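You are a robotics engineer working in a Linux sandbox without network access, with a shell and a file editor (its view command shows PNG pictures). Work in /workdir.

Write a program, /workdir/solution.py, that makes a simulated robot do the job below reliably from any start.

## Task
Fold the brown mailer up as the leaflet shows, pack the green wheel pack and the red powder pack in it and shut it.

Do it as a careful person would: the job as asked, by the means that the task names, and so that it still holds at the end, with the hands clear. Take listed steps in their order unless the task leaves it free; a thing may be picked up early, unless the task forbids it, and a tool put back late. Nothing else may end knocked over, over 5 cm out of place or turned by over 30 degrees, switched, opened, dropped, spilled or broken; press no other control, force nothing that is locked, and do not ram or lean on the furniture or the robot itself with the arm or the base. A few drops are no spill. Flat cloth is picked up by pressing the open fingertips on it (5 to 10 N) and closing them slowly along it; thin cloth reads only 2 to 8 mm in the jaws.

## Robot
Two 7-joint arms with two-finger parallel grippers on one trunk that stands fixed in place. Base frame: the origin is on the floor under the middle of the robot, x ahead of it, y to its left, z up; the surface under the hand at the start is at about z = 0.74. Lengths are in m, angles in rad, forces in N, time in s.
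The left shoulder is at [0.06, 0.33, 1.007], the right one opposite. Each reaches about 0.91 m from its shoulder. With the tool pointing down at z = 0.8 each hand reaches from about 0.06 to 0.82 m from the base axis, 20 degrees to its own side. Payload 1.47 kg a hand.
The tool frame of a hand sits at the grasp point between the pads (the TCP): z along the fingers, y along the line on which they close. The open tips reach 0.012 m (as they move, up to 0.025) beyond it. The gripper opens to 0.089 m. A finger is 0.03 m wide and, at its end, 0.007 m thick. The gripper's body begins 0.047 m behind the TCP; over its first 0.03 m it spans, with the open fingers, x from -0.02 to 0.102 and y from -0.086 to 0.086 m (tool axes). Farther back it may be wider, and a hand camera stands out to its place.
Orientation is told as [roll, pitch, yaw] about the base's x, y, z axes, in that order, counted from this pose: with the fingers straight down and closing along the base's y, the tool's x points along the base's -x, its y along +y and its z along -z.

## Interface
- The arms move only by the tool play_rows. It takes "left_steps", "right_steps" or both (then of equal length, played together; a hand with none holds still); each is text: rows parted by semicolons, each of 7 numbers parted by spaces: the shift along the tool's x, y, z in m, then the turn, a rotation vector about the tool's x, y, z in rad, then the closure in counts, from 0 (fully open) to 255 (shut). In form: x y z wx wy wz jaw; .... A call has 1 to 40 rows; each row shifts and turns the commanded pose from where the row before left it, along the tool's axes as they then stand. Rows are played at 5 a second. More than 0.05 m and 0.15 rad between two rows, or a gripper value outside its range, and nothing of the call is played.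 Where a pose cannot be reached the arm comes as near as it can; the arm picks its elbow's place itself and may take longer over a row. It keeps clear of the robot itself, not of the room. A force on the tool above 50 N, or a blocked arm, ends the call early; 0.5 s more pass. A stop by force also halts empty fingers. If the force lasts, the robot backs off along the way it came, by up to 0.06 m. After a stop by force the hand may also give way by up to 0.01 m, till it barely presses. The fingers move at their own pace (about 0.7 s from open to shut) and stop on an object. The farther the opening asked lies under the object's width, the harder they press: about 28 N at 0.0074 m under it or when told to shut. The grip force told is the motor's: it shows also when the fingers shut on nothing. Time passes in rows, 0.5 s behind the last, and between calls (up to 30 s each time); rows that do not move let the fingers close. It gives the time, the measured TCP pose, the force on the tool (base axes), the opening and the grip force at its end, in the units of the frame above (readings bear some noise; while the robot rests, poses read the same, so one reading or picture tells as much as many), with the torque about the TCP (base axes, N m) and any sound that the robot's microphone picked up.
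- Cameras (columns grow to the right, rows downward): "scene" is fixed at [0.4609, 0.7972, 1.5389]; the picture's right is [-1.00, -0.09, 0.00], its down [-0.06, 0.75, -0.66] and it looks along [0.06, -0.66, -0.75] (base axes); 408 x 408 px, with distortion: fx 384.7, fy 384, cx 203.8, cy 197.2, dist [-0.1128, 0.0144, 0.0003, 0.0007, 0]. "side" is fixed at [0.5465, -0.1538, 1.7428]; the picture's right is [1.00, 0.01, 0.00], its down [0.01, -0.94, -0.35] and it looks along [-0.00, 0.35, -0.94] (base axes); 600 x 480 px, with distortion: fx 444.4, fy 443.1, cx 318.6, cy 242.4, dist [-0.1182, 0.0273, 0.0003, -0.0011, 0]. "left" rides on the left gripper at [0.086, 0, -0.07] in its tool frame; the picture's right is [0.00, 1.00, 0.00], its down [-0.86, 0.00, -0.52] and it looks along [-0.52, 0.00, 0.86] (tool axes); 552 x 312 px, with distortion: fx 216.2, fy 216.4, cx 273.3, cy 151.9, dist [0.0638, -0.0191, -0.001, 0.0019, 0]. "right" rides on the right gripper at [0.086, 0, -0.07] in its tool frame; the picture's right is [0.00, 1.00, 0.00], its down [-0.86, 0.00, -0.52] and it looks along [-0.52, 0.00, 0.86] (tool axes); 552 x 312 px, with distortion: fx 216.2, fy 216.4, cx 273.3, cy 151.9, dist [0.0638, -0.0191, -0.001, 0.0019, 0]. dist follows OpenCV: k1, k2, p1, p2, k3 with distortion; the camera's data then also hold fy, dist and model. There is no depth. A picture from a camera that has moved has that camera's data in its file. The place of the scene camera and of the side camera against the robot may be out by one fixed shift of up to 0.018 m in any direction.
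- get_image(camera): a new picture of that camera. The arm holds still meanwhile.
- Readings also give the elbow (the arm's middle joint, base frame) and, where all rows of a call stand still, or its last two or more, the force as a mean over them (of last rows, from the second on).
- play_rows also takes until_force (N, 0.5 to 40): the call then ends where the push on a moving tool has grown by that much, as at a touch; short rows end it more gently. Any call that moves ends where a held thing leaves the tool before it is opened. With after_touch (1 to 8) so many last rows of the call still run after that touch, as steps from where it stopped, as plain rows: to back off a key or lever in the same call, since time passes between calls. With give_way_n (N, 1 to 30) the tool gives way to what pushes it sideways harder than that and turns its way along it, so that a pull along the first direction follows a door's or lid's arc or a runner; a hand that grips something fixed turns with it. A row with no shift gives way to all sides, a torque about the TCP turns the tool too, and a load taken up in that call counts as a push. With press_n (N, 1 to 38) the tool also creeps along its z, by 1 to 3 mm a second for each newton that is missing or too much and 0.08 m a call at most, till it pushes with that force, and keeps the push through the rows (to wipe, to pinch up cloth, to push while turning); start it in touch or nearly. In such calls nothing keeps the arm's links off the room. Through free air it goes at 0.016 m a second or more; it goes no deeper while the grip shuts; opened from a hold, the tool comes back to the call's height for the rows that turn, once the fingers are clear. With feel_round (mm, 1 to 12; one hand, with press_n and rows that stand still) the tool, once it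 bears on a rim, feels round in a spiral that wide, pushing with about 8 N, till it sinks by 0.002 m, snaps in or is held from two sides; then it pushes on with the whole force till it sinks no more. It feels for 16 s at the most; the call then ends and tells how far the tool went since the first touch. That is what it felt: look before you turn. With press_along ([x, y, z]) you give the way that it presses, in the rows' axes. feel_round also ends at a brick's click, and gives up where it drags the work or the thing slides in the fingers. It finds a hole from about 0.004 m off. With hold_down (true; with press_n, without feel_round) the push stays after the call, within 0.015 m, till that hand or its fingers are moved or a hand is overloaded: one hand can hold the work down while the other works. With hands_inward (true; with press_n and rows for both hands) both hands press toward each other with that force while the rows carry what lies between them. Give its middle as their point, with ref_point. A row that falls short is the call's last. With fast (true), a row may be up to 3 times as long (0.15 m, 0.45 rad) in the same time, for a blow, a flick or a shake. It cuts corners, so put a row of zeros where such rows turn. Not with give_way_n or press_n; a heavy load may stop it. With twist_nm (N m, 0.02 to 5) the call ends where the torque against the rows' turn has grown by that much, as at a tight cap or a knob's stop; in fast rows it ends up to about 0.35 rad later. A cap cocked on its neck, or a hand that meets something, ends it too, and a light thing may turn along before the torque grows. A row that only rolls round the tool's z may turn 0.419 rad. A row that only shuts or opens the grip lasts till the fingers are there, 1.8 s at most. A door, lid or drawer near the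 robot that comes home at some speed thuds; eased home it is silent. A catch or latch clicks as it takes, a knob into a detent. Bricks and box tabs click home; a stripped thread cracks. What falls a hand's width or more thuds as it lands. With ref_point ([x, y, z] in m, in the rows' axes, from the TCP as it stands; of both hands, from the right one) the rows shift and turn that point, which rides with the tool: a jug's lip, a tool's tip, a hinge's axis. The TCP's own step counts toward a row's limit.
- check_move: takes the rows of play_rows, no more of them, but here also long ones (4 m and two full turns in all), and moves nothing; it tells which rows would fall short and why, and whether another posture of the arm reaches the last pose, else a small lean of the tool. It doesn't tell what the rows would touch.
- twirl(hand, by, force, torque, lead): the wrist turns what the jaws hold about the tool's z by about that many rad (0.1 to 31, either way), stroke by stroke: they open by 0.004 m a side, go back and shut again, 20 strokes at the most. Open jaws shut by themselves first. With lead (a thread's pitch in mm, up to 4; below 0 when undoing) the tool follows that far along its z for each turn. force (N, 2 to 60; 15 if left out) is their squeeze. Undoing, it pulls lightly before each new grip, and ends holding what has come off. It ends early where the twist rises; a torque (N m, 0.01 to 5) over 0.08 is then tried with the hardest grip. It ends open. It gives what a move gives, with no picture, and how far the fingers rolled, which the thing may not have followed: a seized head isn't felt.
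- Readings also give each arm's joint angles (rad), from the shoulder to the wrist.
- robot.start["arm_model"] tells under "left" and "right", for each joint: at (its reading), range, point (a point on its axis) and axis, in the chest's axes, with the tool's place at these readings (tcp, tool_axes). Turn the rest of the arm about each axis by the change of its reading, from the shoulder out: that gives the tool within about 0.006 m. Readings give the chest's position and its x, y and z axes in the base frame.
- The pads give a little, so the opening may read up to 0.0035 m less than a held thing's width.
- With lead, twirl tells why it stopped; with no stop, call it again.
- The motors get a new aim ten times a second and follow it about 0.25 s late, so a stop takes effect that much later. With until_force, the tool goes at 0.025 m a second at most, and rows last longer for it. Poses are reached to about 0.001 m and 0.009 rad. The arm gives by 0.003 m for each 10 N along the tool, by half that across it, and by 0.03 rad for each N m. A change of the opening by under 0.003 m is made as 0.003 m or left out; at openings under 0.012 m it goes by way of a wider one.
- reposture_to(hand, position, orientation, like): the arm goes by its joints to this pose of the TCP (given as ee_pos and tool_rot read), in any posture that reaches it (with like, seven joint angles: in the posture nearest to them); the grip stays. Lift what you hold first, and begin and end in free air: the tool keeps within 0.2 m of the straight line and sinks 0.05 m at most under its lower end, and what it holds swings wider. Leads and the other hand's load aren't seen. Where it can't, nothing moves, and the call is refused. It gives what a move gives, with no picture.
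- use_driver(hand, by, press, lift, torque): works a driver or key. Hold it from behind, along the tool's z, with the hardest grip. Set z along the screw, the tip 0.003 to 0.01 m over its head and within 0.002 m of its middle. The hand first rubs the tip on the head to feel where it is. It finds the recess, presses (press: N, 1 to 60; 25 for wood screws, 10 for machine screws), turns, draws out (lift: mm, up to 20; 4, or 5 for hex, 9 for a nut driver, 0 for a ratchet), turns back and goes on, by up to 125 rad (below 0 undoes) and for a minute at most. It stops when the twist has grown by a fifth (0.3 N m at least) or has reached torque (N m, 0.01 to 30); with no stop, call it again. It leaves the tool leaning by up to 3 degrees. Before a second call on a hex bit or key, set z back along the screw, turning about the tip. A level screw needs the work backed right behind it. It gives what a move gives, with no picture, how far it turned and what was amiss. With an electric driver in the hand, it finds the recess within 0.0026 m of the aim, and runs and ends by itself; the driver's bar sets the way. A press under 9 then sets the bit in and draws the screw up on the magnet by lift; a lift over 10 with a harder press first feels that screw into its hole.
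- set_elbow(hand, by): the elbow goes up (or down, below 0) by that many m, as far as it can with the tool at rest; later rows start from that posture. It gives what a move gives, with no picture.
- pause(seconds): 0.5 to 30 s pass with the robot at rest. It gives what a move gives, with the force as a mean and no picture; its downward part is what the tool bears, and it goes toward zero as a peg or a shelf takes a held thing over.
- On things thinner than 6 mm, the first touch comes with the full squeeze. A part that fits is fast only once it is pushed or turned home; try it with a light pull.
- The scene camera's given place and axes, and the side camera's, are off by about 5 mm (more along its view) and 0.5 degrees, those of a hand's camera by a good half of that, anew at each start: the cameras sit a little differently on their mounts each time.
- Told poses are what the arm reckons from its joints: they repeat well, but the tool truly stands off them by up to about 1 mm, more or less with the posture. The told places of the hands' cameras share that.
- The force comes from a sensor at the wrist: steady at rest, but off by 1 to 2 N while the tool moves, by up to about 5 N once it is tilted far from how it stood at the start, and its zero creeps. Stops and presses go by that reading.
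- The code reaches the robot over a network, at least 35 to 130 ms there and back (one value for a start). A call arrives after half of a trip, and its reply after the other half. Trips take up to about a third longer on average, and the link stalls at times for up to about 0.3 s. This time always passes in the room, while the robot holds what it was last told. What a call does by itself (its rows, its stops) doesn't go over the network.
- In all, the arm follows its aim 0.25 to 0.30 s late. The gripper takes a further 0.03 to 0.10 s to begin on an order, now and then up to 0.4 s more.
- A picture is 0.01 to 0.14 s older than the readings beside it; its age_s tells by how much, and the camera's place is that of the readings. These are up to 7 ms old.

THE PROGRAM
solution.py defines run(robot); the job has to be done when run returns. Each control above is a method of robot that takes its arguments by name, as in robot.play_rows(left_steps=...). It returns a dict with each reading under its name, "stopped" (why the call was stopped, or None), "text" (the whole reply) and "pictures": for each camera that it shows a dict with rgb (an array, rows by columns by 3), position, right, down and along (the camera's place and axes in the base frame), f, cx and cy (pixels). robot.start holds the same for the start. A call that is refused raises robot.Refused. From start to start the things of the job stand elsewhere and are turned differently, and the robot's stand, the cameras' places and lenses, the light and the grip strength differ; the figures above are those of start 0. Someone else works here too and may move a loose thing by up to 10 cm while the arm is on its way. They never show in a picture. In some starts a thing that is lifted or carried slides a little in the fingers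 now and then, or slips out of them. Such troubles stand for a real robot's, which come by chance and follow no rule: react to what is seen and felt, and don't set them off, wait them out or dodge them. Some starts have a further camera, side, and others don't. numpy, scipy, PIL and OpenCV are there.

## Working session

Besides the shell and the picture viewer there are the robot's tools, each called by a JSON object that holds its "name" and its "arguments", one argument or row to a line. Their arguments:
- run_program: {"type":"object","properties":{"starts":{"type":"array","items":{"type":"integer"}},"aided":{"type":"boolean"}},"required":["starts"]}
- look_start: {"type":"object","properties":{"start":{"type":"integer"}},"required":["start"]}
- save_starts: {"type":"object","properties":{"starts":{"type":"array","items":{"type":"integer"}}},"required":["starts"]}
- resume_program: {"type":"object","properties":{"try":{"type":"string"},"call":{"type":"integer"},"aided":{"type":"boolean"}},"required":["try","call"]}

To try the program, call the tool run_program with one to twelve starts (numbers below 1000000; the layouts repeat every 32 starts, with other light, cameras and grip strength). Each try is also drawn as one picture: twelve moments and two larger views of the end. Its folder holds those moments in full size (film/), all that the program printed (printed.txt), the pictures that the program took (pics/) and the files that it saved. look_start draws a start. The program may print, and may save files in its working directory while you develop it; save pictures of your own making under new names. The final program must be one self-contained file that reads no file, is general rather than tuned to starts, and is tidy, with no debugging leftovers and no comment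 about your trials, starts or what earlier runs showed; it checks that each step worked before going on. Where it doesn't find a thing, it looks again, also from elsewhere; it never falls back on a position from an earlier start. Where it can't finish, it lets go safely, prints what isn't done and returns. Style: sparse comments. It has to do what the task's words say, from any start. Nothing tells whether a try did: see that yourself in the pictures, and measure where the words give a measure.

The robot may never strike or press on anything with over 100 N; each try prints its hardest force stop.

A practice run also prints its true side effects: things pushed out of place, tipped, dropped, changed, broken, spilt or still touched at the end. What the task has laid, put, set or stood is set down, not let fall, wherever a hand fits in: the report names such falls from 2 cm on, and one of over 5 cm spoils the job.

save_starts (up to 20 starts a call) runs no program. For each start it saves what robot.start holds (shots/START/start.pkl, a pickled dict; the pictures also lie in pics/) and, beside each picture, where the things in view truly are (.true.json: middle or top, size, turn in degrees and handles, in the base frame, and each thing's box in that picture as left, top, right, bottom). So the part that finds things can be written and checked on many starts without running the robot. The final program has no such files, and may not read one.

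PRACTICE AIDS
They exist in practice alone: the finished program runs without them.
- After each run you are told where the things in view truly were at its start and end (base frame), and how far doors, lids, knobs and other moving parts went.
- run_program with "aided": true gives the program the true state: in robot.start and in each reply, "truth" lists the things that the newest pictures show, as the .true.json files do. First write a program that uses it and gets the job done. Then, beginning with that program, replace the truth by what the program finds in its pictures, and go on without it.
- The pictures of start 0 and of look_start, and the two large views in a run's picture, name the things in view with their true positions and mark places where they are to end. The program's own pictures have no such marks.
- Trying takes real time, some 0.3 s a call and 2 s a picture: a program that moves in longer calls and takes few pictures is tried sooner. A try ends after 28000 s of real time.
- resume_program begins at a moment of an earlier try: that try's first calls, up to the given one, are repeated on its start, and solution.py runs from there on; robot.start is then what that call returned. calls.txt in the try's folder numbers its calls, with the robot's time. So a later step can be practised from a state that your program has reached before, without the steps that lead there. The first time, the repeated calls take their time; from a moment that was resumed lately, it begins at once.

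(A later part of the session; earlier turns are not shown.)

```bash
cd /workdir; cat src/c_model.py src/d_vision.py
```

```text
# ---------------------------------------------------------------- the mailer

Panel = namedtuple("Panel", "parent crease axis corners rim tangents")


def panel(parent, crease, axis, outline):
    outline = np.array(outline, float)
    rim, tangents = [], []
    for a, b in zip(outline, np.roll(outline, -1, 0)):
        n = max(1, round(norm(b - a) / 6))
        rim += [a + (b - a) * (i + .5) / n for i in range(n)]
        tangents += [(*(b - a) / norm(b - a), 0)] * n

    def faces(points):
        return np.array([(x, y, z) for z in (-1.5, 1.5) for x, y in points])

    return Panel(parent, vec(*crease, 0), vec(*axis, 0), faces(outline), faces(rim), np.array(tangents * 2))


def blank():
    """The panels as they lie flat, each after the one that it hangs on."""
    def whole(half):
        return half + [(-x, y) for x, y in half[::-1]]

    corner = [(45.5 + 22 * cs(a), 256.5 + 22 * sn(a)) for a in (0, 22, 45, 68, 90)]
    panels = {"floor": panel(None, (0, 0), (1, 0), whole([(83.3, -54), (83.3, 54)])),
              "front": panel("floor", (0, -54), (-1, 0), whole([(81, -54), (81, -116.7), (10, -116.7), (6, -108)])),
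              "back": panel("floor", (0, 54), (1, 0), whole([(81, 54), (81, 117)])),
              "lid": panel("back", (0, 117), (1, 0), whole([(72.5, 117), (72.5, 222)])),
              "tuck": panel("lid", (0, 222), (1, 0), whole([(67.5, 222)] + corner))}
    ear = [(80, 58), (127, 58), (130, 61), (130, 98.7), (106, 112.8), (80, 114.7)]
    tabbed = [(153, 51.3), (214.3, 48.2), (214.3, 37), (217, 36), (217, 19), (214.3, 18)]
    sides = {"front ear": ("front", [(x, -y) for x, y in ear]),
             "back ear": ("back", ear),
             "wing": ("lid", [(72, 118.5), (87, 123.3), (101.5, 133), (114.6, 147.5), (125.7, 164.2), (125.7, 195.7), (72, 215)]),
             "outer": ("floor", [(83.3, -55.3), (146.3, -55.3), (146.3, 55.3), (83.3, 55.3)]),
             "top": ("outer", [(146.3, -51.5), (153, -51.5), (153, 51.5), (146.3, 51.5)]),
             "inner": ("top", [(x, -y) for x, y in tabbed] + tabbed[::-1])}
    for hand, s in SIDE.items():
        for name, (parent, outline) in sides.items():
            parent = (hand, parent) if parent in sides else parent
            panels[hand, name] = panel(parent, (s * outline[0][0], 0), (0, -s), [(s * x, y) for x, y in outline])
    return panels


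PANELS = blank()


def panel_frames(state):
    """Where each panel's flat coordinates lie in the base frame; state holds the place and the folds."""
    frames = {None: (rot(UP, state["yaw"]), vec(state["x"], state["y"], TABLE + 1.5))}
    for name, part in PANELS.items():
        R, t = frames[part.parent]
        fold = rot(part.axis, state[name])
        frames[name] = R @ fold, t + R @ (part.crease - fold @ part.crease)
    return [(part, *frames[name]) for name, part in PANELS.items()]


def rim_points(state, along=0):
    return np.vstack([(part.rim + along * part.tangents) @ R.T + t for part, R, t in panel_frames(state)])


def solids(state):
    return [part.corners @ R.T + t for part, R, t in panel_frames(state)]


def cuboid(x, y, z):
    return np.array([(a, b, c) for a in x for b in y for c in z], float)


# ---------------------------------------------------------------- seeing

CARD_TINT = 0.39        # log(red / blue) of the card against the table


def arm_solids(pose, elbow):
    """Convex pieces that cover a hand and its forearm."""
    tip, half = reach(pose.gap), pose.gap / 2
    parts = [cuboid((-75, 40), (-50, 50), (-150, -68))]
    for s in (-1, 1):
        parts.append(cuboid((-16, 16), (s * half, s * (half + 11)), (tip + 1, tip - 36)))
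        parts.append(np.vstack([cuboid((-20, 20), (s * half, s * (half + 18)), (tip - 36,)),
                                cuboid((-20, 20), (s * half / 2, s * (half + 28)), (tip - 61,))]))
        parts.append(cuboid((-20, 20), (0, s * (half + 36)), (tip - 66, -70)))
    parts += [cuboid((-55, 55), (-55, 55), (z, z - 60)) for z in (-150, -210, -270)]
    parts.append(cuboid((37, 106), (-23, 23), (-150, -53)))
    parts = [points @ pose.R.T + pose.p for points in parts]
    return parts + [c + cuboid(*[(-60, 60)] * 3) for c in np.linspace(pose.p - 300 * pose.R[:, 2], elbow, 6)]


class View:
    """A picture of a hand's camera, sorted into card, not card and unknown."""

    def __init__(self, picture, hand, hidden, table_colour=None):
        self.hand = hand
        self.p = np.array(picture["position"]) * 1000
        self.R = np.column_stack([picture[axis] for axis in ("right", "down", "along")])
        self.f, self.c = vec(picture["f"], picture.get("fy", picture["f"])), vec(picture["cx"], picture["cy"])
        self.shape = picture["rgb"].shape[:2]
        K = np.array([[self.f[0], 0, self.c[0]], [0, self.f[1], self.c[1]], [0, 0, 1]])
        rgb = cv2.undistort(np.float32(picture["rgb"]), K, np.array(picture.get("dist", np.zeros(5))))
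        rgb = cv2.GaussianBlur(rgb, (0, 0), 0.6) + 1
        self.free = self.draw([s for s in hidden if self.depth(s).min() > 20], defaultdict(float)) == 0
        self.free = cv2.erode(np.uint8(self.free & (rgb.max(2) > 12)), np.ones((7, 7)), borderValue=0) > 0

        rows, columns = np.indices(self.shape)
        self.ground = self.on_plane(np.dstack([columns, rows]), TABLE, defaultdict(float))
        x, y = self.ground[..., 0], self.ground[..., 1]
        self.over_table = (x > 405) & (x < 780) & (abs(y) < 530)
        colour = np.log(rgb[..., :2] / rgb[..., 1:])
        self.table_colour = self.plain_colour(colour, rgb) if table_colour is None else table_colour
        red, yellow = np.moveaxis(colour - self.table_colour, 2, 0)
        self.hue = 0.6 * red - 0.4 * yellow
        self.card = np.float32(np.clip((red + yellow) / CARD_TINT, 0, 1))
        self.bare = np.float32(rgb[..., 2] - rgb[..., 0] * np.exp(-CARD_TINT - self.table_colour.sum()))
        self.known = self.free & (abs(self.hue) < 0.09) & (rgb.max(2) > 35)
        self.evidence = np.where(self.card > 0.6, self.over_table, -1. * (self.card < 0.4)) * self.known

    def plain_colour(self, colour, rgb):
        """The table's colour: the commonest one that is not the card's."""
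        sample = colour[self.free & self.over_table & (rgb.max(2) > 50)]
        tint = sample.sum(1)
        table = tint < np.percentile(tint, 25) + CARD_TINT / 3
        return np.median(sample[table], 0)

    def axes(self, state):
        error = vec(*(state[self.hand, i] for i in range(6)))
        return self.p + self.R @ error[:3], self.R @ rot(error[3:], 1)

    def depth(self, points):
        return (points - self.p) @ self.R[:, 2]

    def project(self, points, state):
        p, R = self.axes(state)
        q = (points - p) @ R
        return q[..., :2] / np.maximum(q[..., 2:], 15) * self.f + self.c

    def on_plane(self, pixels, z, state):
        p, R = self.axes(state)
        rays = ((pixels - self.c) / self.f) @ R[:, :2].T + R[:, 2]
        return p + rays * (z - p[2]) / np.minimum(rays[..., 2:], -1e-3)

    def draw(self, pieces, state, scale=1):
        mask = np.zeros((self.shape[0] * scale, self.shape[1] * scale), np.uint8)
        for points in pieces:
            pixels = (self.project(points, state) + .5) * scale - .5
            cv2.fillConvexPoly(mask, cv2.convexHull(np.int32(np.round(pixels * 8))), 1, shift=3)
        return mask

    def lookup(self, image, pixels, scale=1):
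        u, v = np.moveaxis(np.int32((pixels + .5) * scale + 1), -1, 0)
        return np.pad(image, 1)[np.clip(v, 0, image.shape[0] + 1), np.clip(u, 0, image.shape[1] + 1)]

    def edges(self, state, span):
        """The rim points on the model's outline, their normals, and how far off the card's edge is seen."""
        pixels = self.project(rim_points(state), state)
        normals = (self.project(rim_points(state, 1), state) - pixels) @ [[0, 1], [-1, 0]]
        normals /= np.linalg.norm(normals, axis=1, keepdims=True) + 1e-9
        mask = self.draw(solids(state), state, 3)
        normals[self.lookup(mask, pixels + 0.7 * normals, 3) > 0] *= -1
        inside = [self.lookup(mask, pixels + d * normals, 3) > 0 for d in (-2.5, -1, 0.7, 2, 3.5)]
        chosen = np.flatnonzero(inside[0] & inside[1] & ~np.any(inside[2:], 0) & self.lookup(self.known, pixels))
        if not len(chosen):
            return chosen, normals[chosen], np.zeros(0)
        steps = np.arange(-span - 3, span + 3.1, .5)
        lines = np.float32(pixels[chosen, None] + steps[:, None] * normals[chosen, None])
        known = self.lookup(self.known, lines)
        card, bare = (sliding_window_view(np.where(known, cv2.remap(image, lines, None, cv2.INTER_LINEAR), np.nan), 13, 1)
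                      for image in (self.card, self.bare))
        inner, outer = bare[..., :2].mean(2), bare[..., -2:].mean(2)
        offsets = steps[6:-6] + (6.5 - 13 * (bare.mean(2) - inner) / np.maximum(outer - inner, 1)) / 2
        drop = card[..., :3].mean(2) - card[..., -3:].mean(2)
        fits = (drop > 0.55) & (abs(offsets - steps[6:-6]) < 0.3)
        nearest = np.where(fits, abs(offsets), np.inf).argmin(1)
        rows = np.arange(len(chosen))
        return chosen, normals[chosen], np.where(fits[rows, nearest], offsets[rows, nearest], np.nan)


def fit(views, state, spreads, spans=(16, 10, 6, 4, 3, 3)):
    """Moves the values named in spreads until the model's outline lies on the card's edges."""
    keys, prior, state = list(spreads), state, state.copy()
    stiffness = np.diag([spreads[k] ** -2. for k in keys])
    for span in spans:
        trials = [defaultdict(float, {**state, k: state[k] + 0.1}) for k in keys]
        here, moved = rim_points(state), [rim_points(trial) for trial in trials]
        rows, gaps = [], []
        for view in views:
            chosen, normals, offsets = view.edges(state, span)
            seen = np.isfinite(offsets)
            chosen, base = chosen[seen], view.project(here[chosen[seen]], state)
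            rows.append(np.column_stack([((view.project(points[chosen], trial) - base) * normals[seen]).sum(1) / 0.1
                                         for points, trial in zip(moved, trials)]))
            gaps.append(offsets[seen])
        J, gaps = np.vstack(rows), np.concatenate(gaps)
        pull = stiffness @ [prior[k] - state[k] for k in keys]
        step = np.zeros(len(keys))
        for _ in range(5):
            weighted = J.T / (1 + ((gaps - J @ step) / (span / 4)) ** 2) ** 2 / 2
            step = np.linalg.solve(weighted @ J + stiffness, weighted @ gaps + pull)
        for k, change in zip(keys, step):
            state[k] += change
    return state


def agreement(views, state):
    """The share of the model's outline that lies on an edge, and how many points of it do."""
    offsets = np.concatenate([view.edges(state, 3)[2] for view in views])
    good = int((abs(offsets) < 1.5).sum())
    return good / max(1, len(offsets)), good


def coverage(views, state):
    return sum(view.evidence[view.draw(solids(state), state) > 0].sum() for view in views)


def scan(views, state, name, angles):
    """The fold that covers most card and least table; of equals, the one nearest to that expected."""
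    return max(angles, key=lambda a: coverage(views, defaultdict(float, {**state, name: a})) - abs(a - state[name]))


def search(views, state, centre, radius, turn):
    """Places round centre at which the model falls on card, best first."""
    level = defaultdict(float, {**state, "x": 0, "y": 0, "yaw": 0})
    points = np.vstack([(s - s.mean(0)) * k + s.mean(0) for s in solids(level) for k in (.85, .4)])[::2]
    rng = np.random.default_rng(0)
    places = centre + rng.uniform(-1, 1, (12000, 3)) * (radius, radius, turn)
    for spread in (12, 6, 3, 0):
        x, y, c, s = places[:, :1], places[:, 1:2], cs(places[:, 2:]), sn(places[:, 2:])
        world = np.dstack([x + c * points[:, 0] - s * points[:, 1], y + s * points[:, 0] + c * points[:, 1],
                           np.broadcast_to(points[:, 2], (len(places), len(points)))])
        score = sum(view.lookup(view.evidence, view.project(world, state)).sum(1) for view in views)
        best = []
        for place in places[np.argsort(-score)[:1500]]:
            if len(best) < 8 and all(norm((place - b) * (1, 1, 2)) > 40 for b in best):
                best.append(place)
        places = np.repeat(best, 150, 0) + rng.normal(0, 1, (150 * len(best), 3)) * (spread, spread, spread / 2)
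    return [defaultdict(float, {**state, "x": x, "y": y, "yaw": wrap(yaw)}) for x, y, yaw in best[:3]]


Pack = namedtuple("Pack", "name length width height hue")
PACKS = {"right": Pack("red powder pack", 72, 42, 18, 0.2), "left": Pack("green wheel pack", 80, 48, 20, -0.13)}


def find_pack(view, state, pack):
    """Where a pack lies, from its coloured sides and the band on its top, and how many pixels tell so."""
    x, y = view.ground[..., 0], view.ground[..., 1]
    coloured = view.free & (view.hue / pack.hue > 1) & (view.card > 0.3) & (x > 250) & (x < 800) & (abs(y) < 620)
    coloured = cv2.morphologyEx(np.uint8(coloured), cv2.MORPH_OPEN, np.ones((2, 2)))
    coloured = cv2.morphologyEx(coloured, cv2.MORPH_CLOSE, np.ones((5, 5)))
    count, _, stats, centres = cv2.connectedComponentsWithStats(coloured)
    height = TABLE + 0.7 * pack.height
    spots = np.argwhere(coloured)[:, ::-1]
    evidence = (2. * coloured - 1) * view.free
    length, width = (-pack.length / 2, pack.length / 2), (-pack.width / 2, pack.width / 2)
    body, plain = cuboid(length, width, (0, pack.height)), cuboid(length, (width[0] + 11.5, width[1]), (pack.height,))

    def painted(guess):
        place = Place(*guess)
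        whole, top = (view.draw([points @ place.R.T + place.o], state) for points in (body, plain))
        return whole > top

    def score(guess):
        return evidence[painted(guess)].sum()

    def centred(yaw, target):
        guess = vec(*target[:2], yaw)
        pixels = np.argwhere(painted(guess))[:, ::-1]
        if len(pixels):
            guess[:2] += (target - view.on_plane(pixels.mean(0), target[2], state))[:2]
        return guess

    found = []
    for blob in 1 + np.argsort(-stats[1:count, cv2.CC_STAT_AREA])[:2]:
        apart = view.on_plane(spots, height, state) - view.on_plane(centres[blob], height, state)
        near = np.linalg.norm(apart, axis=1) < pack.length
        target = view.on_plane(spots[near].mean(0) if near.any() else centres[blob], height, state)
        for guess in sorted((centred(yaw, target) for yaw in range(0, 360, 12)), key=score)[-4:]:
            for step in (4, 2, 1):
                for _ in range(8):
                    better = max([guess, *(guess + step * d for d in np.vstack([np.eye(3), -np.eye(3)]))], key=score)
                    if better is guess:
                        break
                    guess = better
            found.append(guess)
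    if found:
        best = max(found, key=score)
        if score(best) > max(25, 0.35 * painted(best).sum()):
            return Place(*best), score(best)
    return None, 0
```

```bash
cd /workdir; cat src/e_paths.py src/dbg.py
```

```text
# ---------------------------------------------------------------- paths
# They are told for the right hand in the mailer's frame; the left hand mirrors them.

def tool(camera, out=0, forward=0):
    """Tool axes. The camera stands behind (0), inside (90), in front (180) or outside (-90); the wrist leans."""
    return rot(X, forward) @ rot(Y, out) @ facing((-sn(camera), cs(camera), 0))


def tip(point, R, gap=0, offset=(0, 0, 0)):
    """The pose that puts the middle of the fingertips, or a point offset from it, at point."""
    return Pose(vec(*point) - R @ (vec(*offset) + (0, 0, reach(gap))), R, gap)


def tip_of(pose, offset=(0, 0, 0)):
    return pose.p + pose.R @ (vec(*offset) + (0, 0, reach(pose.gap)))


def steps(*marks):
    """Values from mark to mark: first, step, next mark, step, ..., last."""
    spans = zip(marks[::2], marks[1::2], marks[2::2])
    return [v for a, step, b in spans for v in np.arange(a, b - step / 100, step)] + [marks[-1]]


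REST = tip((130, -20, 190), tool(-90, 4))
ASIDE = (270, -20, 170)

Hold = namedtuple("Hold", "point R gap force")
HOLD_MIDDLE = Hold((5, 15, 3), tool(-90, 18, -5), 0, 22)
HOLD_FLAP = Hold((170, 0, 3), tool(-90, 10), 64, 20)
HOLD_FLOOR = Hold((35, 0, 3), tool(-90, 6), 0, 20)
HOLD_WALL = Hold((87, -8, 65), tool(-90, 8, 3), 0, 18)
HOLD_TRAY = Hold((94, 0, 63), tool(-90, 22), 0, 22)


def pad(outward, point, lean, roll=0, yaw=0, along=0, up=0):
    """The outer finger's pad of the open hand at a panel's edge, which faces outward."""
    edge = np.cross(UP, outward)
    R = rot(UP, -yaw) @ rot(edge, lean) @ rot(outward, -roll) @ facing(edge)
    return tip(point, R, 50, (-along, 25, -up))


def pry_path(outward, edge, length, top):
    """One corner of the pad lifts the edge by friction, then the other corner gets under it."""
    def arc(z):
        return z * UP - outward * (length - np.sqrt(length ** 2 - z ** 2))

    way = [pad(outward, edge + arc(z), ramp(z, [2, 13], [6, 16]), ramp(z, [2, 13], [0, 18]), 5, 14)
           for z in steps(1.3, 1.3, 13)]
    way += [pad(outward, edge + arc(13), 16, 18, yaw, 14) for yaw in (3.3, 1.5)]
    low = tip_of(way[-1], (14, 25, -6)) - arc(9)
    way += [pad(outward, low + arc(9), 16, 18, yaw, -14, 6) for yaw in (-0.7, -3)]
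    return way + [pad(outward, low + arc(z), ramp(z, [9, 20], [16, 30]), ramp(z, [12, top], [18, 6]), -3, -14, 6)
                  for z in np.arange(10.4, top + 0.1, 1.45)]


def on_panel(crease, outward, angle, distance):
    """A point of the outer face of a panel that is folded up by angle."""
    return (outward * (crease + distance * cs(angle) + 1.5 * sn(angle))
            + UP * (1.5 + distance * sn(angle) - 1.5 * cs(angle)))


def front_pose(angle):
    across = X * ramp(angle, [30, 90], [43, 58])
    if angle <= 60:
        return pad(-Y, across + on_panel(54, -Y, angle, 62.7), 30, up=ramp(angle, [30, 45], [6, 9]))
    return pad(-Y, across + on_panel(54, -Y, angle, 53.7), 30)


def flap_pose(angle):
    if angle <= 60:
        return pad(X, on_panel(83.3, X, angle, 130), 30, up=ramp(angle, [15, 40], [6, 13]))
    return pad(X, on_panel(83.3, X, angle, 117), 30)


WING_NORMAL = vec(0.34, 0.94, 0) / norm((0.34, 0.94))
WING_CORNER = (-15, -5.5, 0)
WING_EDGE = vec(78.7, 212.9, 0.6)


def wing_tool(yaw, back=0, roll=0):
    return rot(UP, yaw) @ rot(np.cross(UP, WING_NORMAL), back) @ rot(WING_NORMAL, roll) @ facing(WING_NORMAL)


def wing_edge_pose(edge, wall, lid, R, below=0, into=0):
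    """A fingertip's corner at the wing's far edge, with the back wall and the lid folded by these angles."""
    x, y, z = edge
    return tip((x, 54 + 63 * cs(wall) + (y - 117) * cs(wall + lid) - into,
                z + 63 * sn(wall) + (y - 117) * sn(wall + lid) - below), R, 0, WING_CORNER)


def back_pose(edge, wall, lid, below=None, into=None):
    angle = wall + lid
    R = wing_tool(ramp(angle, [30, 70], [-4, 15]), ramp(angle, [40, 90], [15, 5]), 32)
    return wing_edge_pose(edge, wall, lid, R, ramp(angle, [50, 90], [0, 8]) if below is None else below,
                          ramp(angle, [16, 30], [0.7, 0]) if into is None else into)


def behind(point, normal, R):
    """The shut fingers' inner edge pushing on a face with that normal."""
    return tip(point, R, 0, (-15, -6 * np.clip(4 * normal @ R[:, 1], -1, 1), 0))


def ear_pose(end, wall, angle, clear=0):
    """end is 1 for the back ear and -1 for the front ear; wall is the fold of the wall that it hangs on."""
    if end > 0:
        R = tool(-90, ramp(angle, [66, 102], [35, 21]), ramp(angle, [10, 55, 100, 144], [0, 28, 28, 22]))
    else:
        R = tool(-90, 18, ramp(angle, [60, 120], [0, -6]))
    upward, inward = vec(0, end * cs(wall), sn(wall)), vec(0, -end * sn(wall), cs(wall))
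    along, normal = X * cs(angle) + inward * sn(angle), X * sn(angle) - inward * cs(angle)
    return behind(vec(80, end * 54, 1.5) + upward * ramp(angle, [30, 100], [24 + 2 * end, 17])
                  + along * ramp(angle, [60, 100, 140], [34, 36, 38]) + normal * (1.5 + clear), normal, R)


def lead(x, z, out, gap, yaw=0):
    """The inner finger's pad at the side wall, the other finger outside it."""
    return tip((x, -12, z), tool(180 + yaw, out, 7), gap, (0, gap / 2, 0))


def upright_pose(angle):
    return lead(92.3 + 132 * cs(angle), ramp(angle, [30, 60, 80, 90], [56, 104, 114, 113]), 8, 66,
                ramp(angle, [40, 80], [-22, 0]))


def roll_pose(angle):
    """The inner finger rolls the inner wall over the outer one, which the other finger backs."""
    distance = ramp(angle, [0, 60, 90, 135, 158, 180], [42, 52, 55, 53, 58, 51])
    x = 83.3 - 6.7 * sn(angle / 2) - distance * sn(angle) + 1.5 * cs(angle) + ramp(angle, [80, 100], [6, 0])
    z = (64.5 + 6.7 * cs(angle / 2) + distance * cs(angle) + 1.5 * sn(angle)
         + ramp(angle, [0, 60, 120, 180], [0, 2, 2, 0]))
    gap = ramp(angle, [90, 150, 160, 180], [4, 6, 5, -1]) + 86 - x if angle >= 90 else 66
    return lead(x, z, ramp(angle, [105, 155, 160, 180], [9, -7, -7, 3]), gap)


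def ears_pose(z, lean, gap):
    """The pads on either side of the free ends of both ears."""
    return tip((81, ramp(z, [25, 90], [2, -18]), z), tool(180, 0, lean))._replace(gap=gap)


PACK_LEAN = 15


def put_pose(pack, z, gap, aside=0):
    """Over the hand's half of the tray; the wrist leans in, so that the knuckles clear the side wall."""
    point = ramp(z, [30, 100], [31, 20]) + aside, ramp(z, [20, 60, 100], [3, -3, -15]), z
    return tip(point, tool(180, -16, PACK_LEAN), pack.width)._replace(gap=gap)


def pinch_pose(z, gap, y=-54):
    return tip((32, y, z), tool(-90, 18))._replace(gap=gap)


def wing_pose(angle, clear=0):
    R = tool(-90, ramp(angle, [30, 100], [25, 15]), ramp(angle, [10, 55, 110, 156], [0, 14, 14, 25]))
    along, normal = vec(cs(angle), -sn(angle), 0), vec(sn(angle), cs(angle), 0)
    crease = vec(72, ramp(angle, [0, 24, 90, 150], [56, 50, 53, 60]), 114)
    return behind(crease + 42 * along + normal * (1.5 + clear), normal, R)


def on_lid(ajar, distance):
    """(y, z) of a point on the outside of the lid, which stands ajar by that angle."""
    return vec(54 - distance * cs(ajar) + 1.5 * sn(ajar), 64.5 + distance * sn(ajar) + 1.5 * cs(ajar))


def on_tuck(ajar, fold, distance):
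    a = ajar - fold
    return vec(54 - 105 * cs(ajar) - distance * cs(a) + 1.5 * sn(a), 64.5 + 105 * sn(ajar) + distance * sn(a) + 1.5 * cs(a))


def heel(point, lean=0):
    """The back edge of the shut fingertips at (y, z)."""
    return tip((8, *point), tool(0, 8, lean), 0, (15, 0, 0))


def tuck_edge_pose(fold):
    ajar = ramp(fold, [44, 64, 78, 88, 98, 115, 132], [3, 11, 20, 30, 39, 44, 48])
    return heel(on_tuck(ajar, fold, 57) - (0, 10), ramp(fold, [90, 132], [0, 10]))


def astride(front, back):
    """One fingertip at each of two points (y, z)."""
    d = back - front
    return tip((5, *front), tool(-90, 18, np.degrees(np.arctan2(d[1], d[0]))), norm(d), (15, norm(d) / 2, 0))


def squeeze_pose(ajar, fold):
    return astride(on_tuck(ajar, fold, 34), on_lid(ajar, 70))


def shut_pose(ajar):
    return astride(on_lid(ajar, 70) + (-66, ramp(ajar, [0, 24], [4, -12])), on_lid(ajar, 70))


# ================================================================ debug tail (development only)
import os, pickle, time, traceback
np.set_printoptions(precision=1, suppress=True, linewidth=220)
_log = open("log.txt", "w") if os.path.exists(".link") else None
def log(*a):
    print(*a, file=_log, flush=True)

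NAMES = {"front wall": "front", "back wall": "back", "lid": "lid", "tuck flap": "tuck"}
for _h in HANDS:
    NAMES.update({f"{_h} front ear": (_h, "front ear"), f"{_h} back ear": (_h, "back ear"), f"{_h} outer wall": (_h, "outer"),
                  f"{_h} wall top": (_h, "top"), f"{_h} inner wall": (_h, "inner"), f"{_h} lid wing": (_h, "wing")})
def short(k):
    return k[0].upper() if isinstance(k, str) else k[0][0] + "".join(w[0] for w in k[1].split())

def true_state(things):
    T = {t["name"].replace("brown mailer ", ""): t for t in things}
    if "brown mailer" not in T: return {}
    m = T["brown mailer"]; out = {NAMES[k]: t["now"] for k, t in T.items() if k in NAMES}
    pts = [((0, 0), m["centre"][:2])]
    for k, t in T.items():
        k = NAMES.get(k)
        if k in ("front", "back") or k and k[1] == "outer": pts.append((PANELS[k].crease[:2], t["pivot"][:2]))
        elif k and k[1] in ("top", "inner") and t["pivot"][2] < .7425: pts.append((PANELS[k].crease[:2], t["pivot"][:2]))
    a, b = np.array([p[0] for p in pts], float), np.array([p[1] for p in pts]) * 1000
    da, db = a - a.mean(0), b - b.mean(0); w = 80. ** 2
    yaw = np.degrees(np.arctan2((da[:, 0] * db[:, 1] - da[:, 1] * db[:, 0]).sum() + w * sn(m["yaw"]), (da * db).sum() + w * cs(m["yaw"])))
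    o = b.mean(0) - rot(UP, yaw)[:2, :2] @ a.mean(0)
    if "lid" in T and "back" not in out:
        d = Place(*o, yaw).local(np.array(T["lid"]["pivot"]) * 1000); out["back"] = np.degrees(np.arctan2(d[2] - 1.5, d[1] - 54))
    return dict(out, x=o[0], y=o[1], yaw=yaw, tilt=m["tilt"])

class Spy:
    """counts calls, keeps the newest truth"""
    def __init__(self, robot, calls=0):
        self.r, self.calls, self.start, self.Refused = robot, calls, robot.start, robot.Refused
        self.things = robot.start.get("truth", []); self.reply = robot.start; self.pics = []
    def __getattr__(self, name):
        def call(**k):
            self.calls += 1
            try: r = getattr(self.r, name)(**k)
            except self.r.Refused as e: log("  REFUSED", name, str(e)[:300]); raise
            self.reply = r; self.things = r.get("truth", self.things)
            extra = [l[:160] for l in r["text"].split("\n") if not l.startswith(("t:", "left_", "right_", "chest", "stops so far", "picture", "left joints", "right joints")) and "as much as was asked" not in l and l.strip()]
            if extra and name != "get_image": log("  >> c%d" % self.calls, extra)
            if name == "get_image": self.pics.append((self.calls, k["camera"], r))
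            return r
        return call


def tips(job, hands=None):
    out = ""
    for h in hands or job.hands:
        out += " %s%s F%s" % (h.name[0], tip_of(h.pose()), h.mirror @ job.box.R.T @ job.arms.force(h.name))
        if .5 < h.opening() < 87: out += " w%.1f" % h.opening()
    return out

def true_text(spy, job):
    T = true_state(spy.things)
    if not T: return "-"
    e = job.box.local(vec(T["x"], T["y"], TABLE))
    return "e(%.1f %.1f %.1f)%s " % (-e[0], -e[1], wrap(job.state["yaw"] - T["yaw"]), " TILT%d" % T["tilt"] if T["tilt"] > 1 else "") + " ".join(
        "%s%.0f" % (short(k), T[k]) for k in PANELS if k in T and abs(T[k]) > 1.5)

def pack_text(spy, job):
    return " ".join("%s%s y%.0f%s" % (t["name"][0], job.box.local(np.array(t["centre"]) * 1000), wrap(t["yaw"] - job.box.yaw), " TILT%d" % t["tilt"] if t["tilt"] > 2 else "") for t in spy.things if "pack" in t["name"])

def instrument(job, spy, looks):
    look, view, play = job.look, job.view, job.arms.play
    def view2(name):
        v = view(name); c, _, r = spy.pics[-1]
        v.record = dict(call=c, hand=name, pic=r["pictures"][name], truth=r.get("truth"), colour=v.table_colour,
                        hidden=[p for h in HANDS for p in arm_solids(job.arms.pose(h), job.arms.elbow(h))]); job.seen.append(v)
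        return v
    def look2(*hands, **k):
        before = job.state.copy(); job.seen = []
        try: return look(*hands, **k)
        finally:
            views = job.seen; T = true_state(spy.things)
            looks.append(dict(before=dict(before), after=dict(job.state), views=[v.record for v in views], args=k))
            est = " ".join("%s%.0f%s" % (short(n), job.state[n], "/%.0f" % T[n] if n in T else "") for n in PANELS
                           if n in (k.get("changed") or {}) or (n in T and abs(job.state[n] - T[n]) > 4) or (n in ("front", "back") and job.state[n] > 5))
            log(" L%d c%d t%.0f %s ag%.2f/%d at(%.0f %.0f %.0f) %s | %s" % (len(looks) - 1, spy.calls, job.arms.reply["t"], "".join(v.hand[0] for v in views), *agreement(views, job.state),
                job.state["x"], job.state["y"], job.state["yaw"], true_text(spy, job).split(")")[0] + ")" + (" TILT" if T.get("tilt", 0) > 1 else ""), est))
    def play2(ways, *a, **k):
        try: return play(ways, *a, **k)
        finally: log("   . c%d t%.0f n%d%s%s | %s" % (spy.calls, job.arms.reply["t"], max(len(w) for w in ways.values()), " STOP" if job.arms.reply["stopped"] else "", tips(job), true_text(spy, job)))
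    job.seen = []; job.look, job.view, job.arms.play = look2, view2, play2

def snapshot(job):
    return dict(state=dict(job.state), colours=job.colours, packs={h: p and (*p.o[:2], p.yaw) for h, p in job.packs.items()}, aim={h: tuple(a) for h, a in job.arms.aim.items()},
                holding=[next((k for k, v in globals().items() if k.startswith("HOLD_") and v is h.holding), h.holding) for h in job.hands], reply={k: v for k, v in job.arms.reply.items() if k != "pictures"})

def debug_run(robot, resume=None, last=99, retry=False):
    """resume: (run folder, step index)"""
    first = 0; spy = Spy(robot); start = robot.start
    if resume:
        first = resume[1]; saved = pickle.load(open(f"/workdir/runs/{resume[0]}/job{first}.pkl", "rb"))
        start = spy.start = saved["start"]; spy.calls = saved["calls"]
    job = Job(spy); looks = []
    if resume:
        job.state.update(saved["state"]); job.colours = saved["colours"]; job.packs = {h: p and Place(*p) for h, p in saved["packs"].items()}
        job.arms.aim = {h: Pose(*a) for h, a in saved["aim"].items()}; job.arms.reply = saved["reply"]
        for h, k in zip(job.hands, saved["holding"]): h.holding = globals().get(k, k) if k else None
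    instrument(job, spy, looks); summary = "done"
    try:
        for i, (name, step) in list(enumerate(job.plan()))[first:last + 1]:
            pickle.dump(dict(snapshot(job), start={k: v for k, v in start.items() if k != "pictures"}, calls=spy.calls), open(f"job{i}.pkl", "wb"))
            log("== %d %s c%d t%.0f %s" % (i, name, spy.calls, job.arms.reply["t"], pack_text(spy, job)))
            job.do(step) if retry else step()
        pickle.dump(dict(snapshot(job), start={k: v for k, v in start.items() if k != "pictures"}, calls=spy.calls), open(f"job{i + 1}.pkl", "wb"))
    except Exception as e:
        summary = "FAIL %d %s: %s" % (i, name, str(e)[:200])
        log("".join(traceback.format_tb(e.__traceback__)[1:-1]) if isinstance(e, Trouble) else traceback.format_exc())
        spy.get_image(camera="scene")
    log("== END c%d t%.0f %s | %s %s" % (spy.calls, job.arms.reply["t"], summary, true_text(spy, job), pack_text(spy, job)))
    pickle.dump(looks, open("looks.pkl", "wb"))


def mid(robot, run, index, call, body, gaps=None):
    """runs body(job) from any call of a run, with the place taken from the truth"""
    def step(job):
        job.robot.calls = call; job.arms.reply = robot.start
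        job.arms.aim = {h: job.arms.pose(h) for h in HANDS}
        for h, g in (gaps or {}).items(): job.arms.aim[h] = job.arms.aim[h]._replace(gap=g)
        job.state.update({k: v for k, v in true_state(robot.start["truth"]).items() if k != "tilt"})
        body(job)
    plan = Job.plan
    Job.plan = lambda job: plan(job)[:index] + [("experiment", lambda: step(job))]
    debug_run(robot, resume=(run, index))

def note(job, tag, *keys):
    T = true_state(job.robot.things)
    log("T %s c%d%s | %s" % (tag, job.robot.calls, tips(job), " ".join("%s%.1f" % (short(k), T[k]) for k in PANELS if k in T and short(k) in keys)))
```

```bash
cd /workdir; sed -n 1,330p src/f_job.py
```

```text
# ---------------------------------------------------------------- the job

WORK = Place(480, 0, -90)
CLOSING = Place(570, 0, -90)
SHOULDERS = {"left": vec(60, 330), "right": vec(60, -330)}
NOOKS = [((130, -55.3), (-130, 55.3)), ((-130, -55.3), (130, 55.3)), ((-130, -55.3), (72, 215)), ((130, -55.3), (-72, 215))]
PLACE_KEYS = ("x", "y", "yaw")


def elbow_room(points):
    """By how much both hands could be farther out, and nearer to the other arm, over these points of the table."""
    left, right = (np.linspace(SHOULDERS[h], points[h][:2], 20) for h in HANDS)
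    return min(700 - norm(left[-1] - left[0]), 700 - norm(right[-1] - right[0]),
               np.linalg.norm(left[:, None] - right, axis=2).min() - 200)


def plan_stroke(start, goal):
    """A nook of the blank's outline for each hand, and the share of the way that they can take it."""
    options = []
    for pair in NOOKS + [pair[::-1] for pair in NOOKS]:
        nooks = dict(zip(HANDS, np.array(pair)))
        for share in (1, 0.8, 0.6, 0.4, 0.2):
            room = min(elbow_room({h: start.toward(goal, s).p(*(n + 12 * np.sign(n)), 0) for h, n in nooks.items()})
                       for s in np.linspace(0, share, 6))
            if room > 0:
                options.append((share + room / 1000, nooks, share))
    if not options:
        raise Trouble("the blank lies out of reach")
    return max(options, key=lambda option: option[0])[1:]


class Hand:
    """One hand, moved by poses in the mailer's frame as the right hand sees it."""

    def __init__(self, job, name):
        self.job, self.arms, self.name, self.holding = job, job.arms, name, None
        self.mirror, self.flip = np.diag([SIDE[name], 1., 1.]), np.diag([1., SIDE[name], 1.])

    def direction(self, v):
        return self.job.box.R @ self.mirror @ v

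    def world(self, pose):
        return Pose(self.job.box.o + self.direction(pose.p), self.direction(pose.R) @ self.flip, pose.gap)

    def pose(self):
        now, box = self.arms.pose(self.name), self.job.box
        return Pose(self.mirror @ box.local(now.p), self.mirror @ box.R.T @ now.R @ self.flip, self.arms.aim[self.name].gap)

    def opening(self):
        return self.arms.pose(self.name).gap

    def move(self, *poses, **options):
        return self.arms.move(self.name, *map(self.world, poses), **options)

    def push(self, poses, force, direction):
        self.move(*poses, **self.arms.pushing(self.name, force, self.direction(direction)))

    def shift(self, *by):
        self.arms.shift(self.name, self.direction(vec(*by)))

    def swing(self, pose, wrists=(-2, 0, 2)):
        self.arms.swing(self.name, self.world(pose), wrists)

    def turn_to(self, pose):
        """From rest, turns the camera to the front, clear of the lid."""
        self.move(tip(ASIDE, REST.R))
        self.swing(pose, wrists=(-2.5,))

    def touch(self, depth, force=2.5):
        return self.arms.touch(self.name, depth, force)

    def find_table(self, offset):
        """From 5 mm above, the height at which that point of the tips meets the table, if it lies under them."""
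        return tip_of(self.pose(), offset)[2] if self.touch(8) else 0.7

    def rest(self):
        """Goes up and to where its camera overlooks the mailer."""
        self.holding = None
        now = self.pose()
        if norm(now.p - REST.p) < 15 and now.R[:, 0] @ REST.R[:, 0] > 0.99:
            return
        raised = shifted(now, UP * max(0, 170 - tip_of(now)[2]))
        if abs(self.arms.wrist(self.name) - 1.5) < 1.6 and norm(rotvec(now.R.T @ REST.R)) < 2:
            self.move(raised, REST)
        else:
            self.move(raised, tip(ASIDE, now.R))
            self.swing(tip(ASIDE, REST.R))
            self.move(REST)

    def hold(self, hold):
        if self.holding is hold:
            return
        self.rest()
        x, y, z = hold.point
        self.swing(tip((x / 2 + 45, y, 150), hold.R))
        self.move(*(tip((x, y, height), hold.R, hold.gap) for height in (max(100, z + 30), z + 11)))
        self.arms.hold_down(self.name, hold.force)
        self.holding = hold


class Job:
    def __init__(self, robot):
        self.robot, self.arms = robot, Arms(robot)
        self.left, self.right = self.hands = [Hand(self, name) for name in HANDS]
        self.state, self.colours, self.packs = defaultdict(float), {}, {}

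    @property
    def box(self):
        return Place(*(self.state[k] for k in PLACE_KEYS))

    def other(self, hand):
        return self.left if hand is self.right else self.right

    # Looking

    def view(self, name):
        picture = self.robot.get_image(camera=name)["pictures"][name]
        hidden = [part for h in HANDS for part in arm_solids(self.arms.pose(h), self.arms.elbow(h))]
        view = View(picture, name, hidden, self.colours.get(name))
        self.colours[name] = view.table_colour
        return view

    def refined(self, views, state, changed):
        state = state.copy()
        for name, angles in changed.items():
            state[name] = scan(views, state, name, angles)
        folds = {name: 10 if name in changed else 3 for name in PANELS if state[name] > 5 or name in changed}
        return fit(views, state, {"x": 10, "y": 10, "yaw": 4, **folds})

    def look(self, *hands, changed=None):
        """Brings the mailer's place and folds up to date. changed gives the angles that a fold may now have."""
        hands, changed = hands or [hand for hand in self.hands if not hand.holding], changed or {}
        views = [self.view(hand.name) for hand in hands]
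        state = self.refined(views, self.state, changed)
        share, count = agreement(views, state)
        if share < 0.6 or count < 30:
            places = search(views, self.state, vec(*(self.state[k] for k in PLACE_KEYS)), 130, 45)
            state = max([state] + [self.refined(views, s, changed) for s in places], key=lambda s: agreement(views, s)[1])
            share, count = agreement(views, state)
        if share < 0.4 or count < 20:
            raise Trouble("the mailer is not seen")
        self.state = state
        return views

    def check(self, name, low, high=200):
        if not low <= self.state[name] <= high:
            raise Trouble(f"the {name if isinstance(name, str) else ' '.join(name)} stands at {self.state[name]:.0f} degrees")

    def overlook(self, middle, camera, height):
        """Poses for both hands beside a point of the table."""
        return {h: tip(middle + (0, -140 * s, height), facing((cs(camera), s * sn(camera), 0))) for h, s in SIDE.items()}

    def survey(self):
        """Finds the blank, and from several sides of it how the cameras sit on the hands."""
        middle = vec(540, 40, TABLE)
        for name in sorted(HANDS, key=lambda h: self.arms.pose(h).p[1] * SIDE[h]):
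            self.arms.swing(name, self.overlook(middle, -135, 230)[name])
        for offset in (0, 150, -150):
            self.arms.play({h: [pose] for h, pose in self.overlook(middle + offset * Y, -135, 230).items()})
            views = [self.view(h) for h in HANDS]
            found = [fit(views, s, dict(x=30, y=30, yaw=15)) for s in search(views, self.state, vec(560, 50, 0), 280, 180)]
            self.state = max(found, key=lambda s: coverage(views, s))
            if coverage(views, self.state) > 0.8 * sum((view.evidence > 0).sum() for view in views) > 4000:
                break
        else:
            raise Trouble("the blank is not seen")
        middle = np.clip(self.box.p(0, 50, 0), (480, -100, 0), (590, 150, TABLE))
        for camera, height in ((-90, 170), (-35, 170), (30, 200)):
            self.arms.play({h: [pose] for h, pose in self.overlook(middle, camera, height).items()})
            views += [self.view(h) for h in HANDS]
        mounts = {(h, i): 3 if i < 3 else 0.35 for h in HANDS for i in range(6)}
        self.state = fit(views, self.state, {"x": 30, "y": 30, "yaw": 10, **mounts}, (16, 10, 6, 4, 3, 3, 2, 2))
        if agreement(views, self.state)[0] < 0.7:
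            raise Trouble("the pictures of the blank do not agree")
        for name, pack in PACKS.items():
            self.packs[name] = max((find_pack(v, self.state, pack) for v in views if v.hand == name), key=lambda f: f[1])[0]

    # Setting out

    def locate_pack(self, name):
        """Looks for the hand's pack from above: where it was last, then all over its side of the table."""
        s, last = -SIDE[name], self.packs[name]
        spots = [(560, s * y, TABLE) for y in (330, 200, 400, 60)]
        for x, y, z in ([last.o] if last else []) + spots:
            self.arms.swing(name, tip((np.clip(x + 20, 400, 660), y, z + 180), facing(-X)))
            self.packs[name] = find_pack(self.view(name), self.state, PACKS[name])[0]
            if self.packs[name]:
                return
        raise Trouble(f"the {PACKS[name].name} is not seen")

    def room(self, point, places):
        """How far a point of the table is from the blank, wherever of these places it lies."""
        rim = rim_points(defaultdict(float))[::4] * (1, 1, 0)
        return min(np.linalg.norm(rim - place.local(point) * (1, 1, 0), axis=1).min() for place in places)

    def clear_table(self):
        """Moves the packs out of the blank's way."""
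        way = [self.box.toward(WORK, s) for s in np.linspace(0, 1, 16)]
        for name in HANDS:
            if not self.packs[name]:
                self.locate_pack(name)
            spot = self.packs[name].o
            if self.room(spot, way[1:]) < 62 or self.room(spot, [WORK]) < 85:
                spots = [vec(x, -SIDE[name] * y, TABLE) for x in range(470, 700, 20) for y in range(240, 460, 20)]
                self.take_pack(name)
                self.park_pack(name, min(spots, key=lambda p: norm(p - spot) + 20 * max(0, 95 - self.room(p, way))))

    def place_blank(self):
        """Cages the blank between two fingertips and slides it to where both hands can work on it."""
        for _ in range(5):
            for hand in self.hands:
                hand.holding = None
            self.look_over()
            start = self.box
            if norm(start.o - WORK.o) < 8 and abs(wrap(start.yaw - WORK.yaw)) < 3:
                return
            nooks, share = plan_stroke(start, WORK)
            turn = 90 * round(wrap(-start.toward(WORK, share / 2).yaw) / 90)

            def seat(name, place, clear, z):
                point = nooks[name] + np.sign(nooks[name]) * (abs(rot(UP, turn)[:2, :2]) @ (15, 6) + clear)
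                return tip(place.p(*point, z), place.R @ facing((cs(turn), sn(turn), 0)))

            for name in sorted(HANDS, key=lambda h: (seat(h, start, 0, 0).p - self.arms.aim[h].p)[1] * SIDE[h]):
                self.arms.swing(name, seat(name, start, 6, 120))
            self.look()
            if norm(self.box.o - start.o) > 10:
                continue
            start, level = self.box, {}
            self.arms.play({h: [seat(h, start, 6, 60), seat(h, start, 6, 6)] for h in HANDS})
            for name in HANDS:
                felt = self.arms.touch(name, 9)
                level[name] = min(1.2, tip_of(self.arms.aim[name])[2] - TABLE) if felt else 0.7
            self.arms.play({h: [seat(h, start.toward(WORK, s), 1, level[h]) for s in np.linspace(0, share, 25)] for h in HANDS})
            end = start.toward(WORK, share)
            self.arms.play({h: [seat(h, end, 6, level[h] + 1), seat(h, end, 6, 150)] for h in HANDS})
            self.state.update(x=end.o[0], y=end.o[1], yaw=end.yaw)
        raise Trouble("the blank does not come to its place")

    def look_over(self):
        middle = np.clip(self.box.p(0, 30, 0), (480, -100, 0), (590, 150, TABLE))
        poses = self.overlook(middle, -90, 190)
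        for name in sorted(HANDS, key=lambda h: (poses[h].p - self.arms.aim[h].p)[1] * SIDE[h]):
            self.arms.swing(name, poses[name])
        self.look()

    # Folding the tray

    def pry(self, hand, outward, edge, length, top, force):
        """Lifts a panel's edge off the table and gets the pad under it."""
        corner = (-14, 25, 0)
        hand.move(*(pad(outward, edge + 5 * outward + z * UP, 6, 0, 5, 14) for z in (60, 5)))
        edge = edge + outward / 2 + (hand.find_table(corner) - 0.7) * UP
        hand.push([pad(outward, edge, 6, 0, 5, 14)] * 5, 0.8 * force, -outward)
        way = pry_path(outward, tip_of(hand.pose(), corner), length, top)
        hand.push(way[:18], force, -outward)
        crept = hand.pose().p - way[17].p
        hand.push([shifted(pose, crept) for pose in way[18:]], 0.7 * force, -outward * cs(10) - UP * sn(10))

    def raise_front(self):
        hand = self.right
        self.left.hold(HOLD_MIDDLE)
        hand.rest()
        self.look()
        hand.swing(pad(-Y, (40, -125, 110), 6))
        self.pry(hand, -Y, vec(28, -116.7, 0), 66, 28, 5.5)
        self.look(hand, changed={"front": range(0, 46, 3)})
        self.check("front", 14)
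        hand.move(*map(front_pose, steps(30, 3, 60, 6, 126, 5, 131, 3.4, 141)))
        self.arms.wait(20)
        hand.move(*map(front_pose, steps(135, -10, 75)), pad(-Y, (58, -85, 100), 15))
        hand.rest()
        self.state["front"] = 81
        self.look(changed={"front": range(0, 111, 5)})
        self.check("front", 70)

    def lift_back(self):
        """Lifts the lid by its wing's far edge until the back wall stays well off the table."""
        hand, R = self.right, wing_tool(10)
        self.left.hold(HOLD_MIDDLE)
        hand.rest()
        self.look()
        hand.swing(tip((130, 180, 120), R))
        hand.move(*(tip((79.7, 218, z), R, 0, WING_CORNER) for z in (60, 5)))

        def push(poses, angle):
            hand.push(poses, 4, -WING_NORMAL * cs(angle) - UP * sn(angle))

        level = hand.find_table(WING_CORNER)
        push([tip((78, 213, level - 1), R, 0, WING_CORNER)] * 6, 0)
        edge = vec(*tip_of(hand.pose(), WING_CORNER)[:2], level)
        push([wing_edge_pose(edge, a, a, wing_tool(10, ramp(a, [3, 8], [0, 15]), ramp(a, [1, 8], [0, 32])), 0, 1)
              for a in steps(0.5, 0.75, 8)], 6)
        push([wing_edge_pose(edge, 8, 8, wing_tool(yaw, 15, 32), 0, 1.3) for yaw in (7, 4, 1, -2, -4)], 10)
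        hand.move(*(back_pose(edge, a, ramp(a, [8, 25], [8, 17])) for a in steps(9, 1, 20, 2, 44, 4, 48, 3, 66)))
        hand.move(*(back_pose(edge, a, 10, 8, -3) for a in steps(66, -6, 18)))
        self.left.rest()
        self.state["back"] = 30
        self.look(self.left, changed={"back": range(0, 61, 3), "lid": range(-8, 21, 4)})
        self.check("back", 15)

    def raise_back(self):
        hand = self.right
        self.lift_back()
        self.left.hold(HOLD_FLAP)
        hand.move(*(back_pose(WING_EDGE, a, 14, 8, 0) for a in steps(18, 3, 60, 4, 128)))
        self.arms.wait(20)
        hand.move(*(back_pose(WING_EDGE, a, 10, 8, 0) for a in steps(128, -8, 56)))
        hand.move(*(tip((190, y, 150), hand.pose().R) for y in (130, -60)))
        hand.rest()
        self.state["back"] = 77
        self.look(changed={"back": range(0, 111, 5), "lid": range(-8, 21, 4)})
        self.check("back", 66)

    def fold_ears(self, hand):
        hand.rest()
        self.other(hand).hold(HOLD_FLOOR)
        for end, wall in ((1, "back"), (-1, "front")):
            self.look()
            name, fold = (hand.name, wall + " ear"), np.clip(self.state[wall], 72, 88)
            start = ear_pose(end, fold, 0, 14)
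            hand.swing(shifted(start, (60, 0, 110)))
            hand.move(shifted(start, (60, 0, 60)), start, *(ear_pose(end, fold, a) for a in steps(0, 6, 144)))
            self.arms.wait(10)
            hand.move(*(ear_pose(end, fold, a) for a in steps(134, -12, 74)))
            hand.shift(50, 0, 60)
            hand.rest()
            self.state[name] = 85
```

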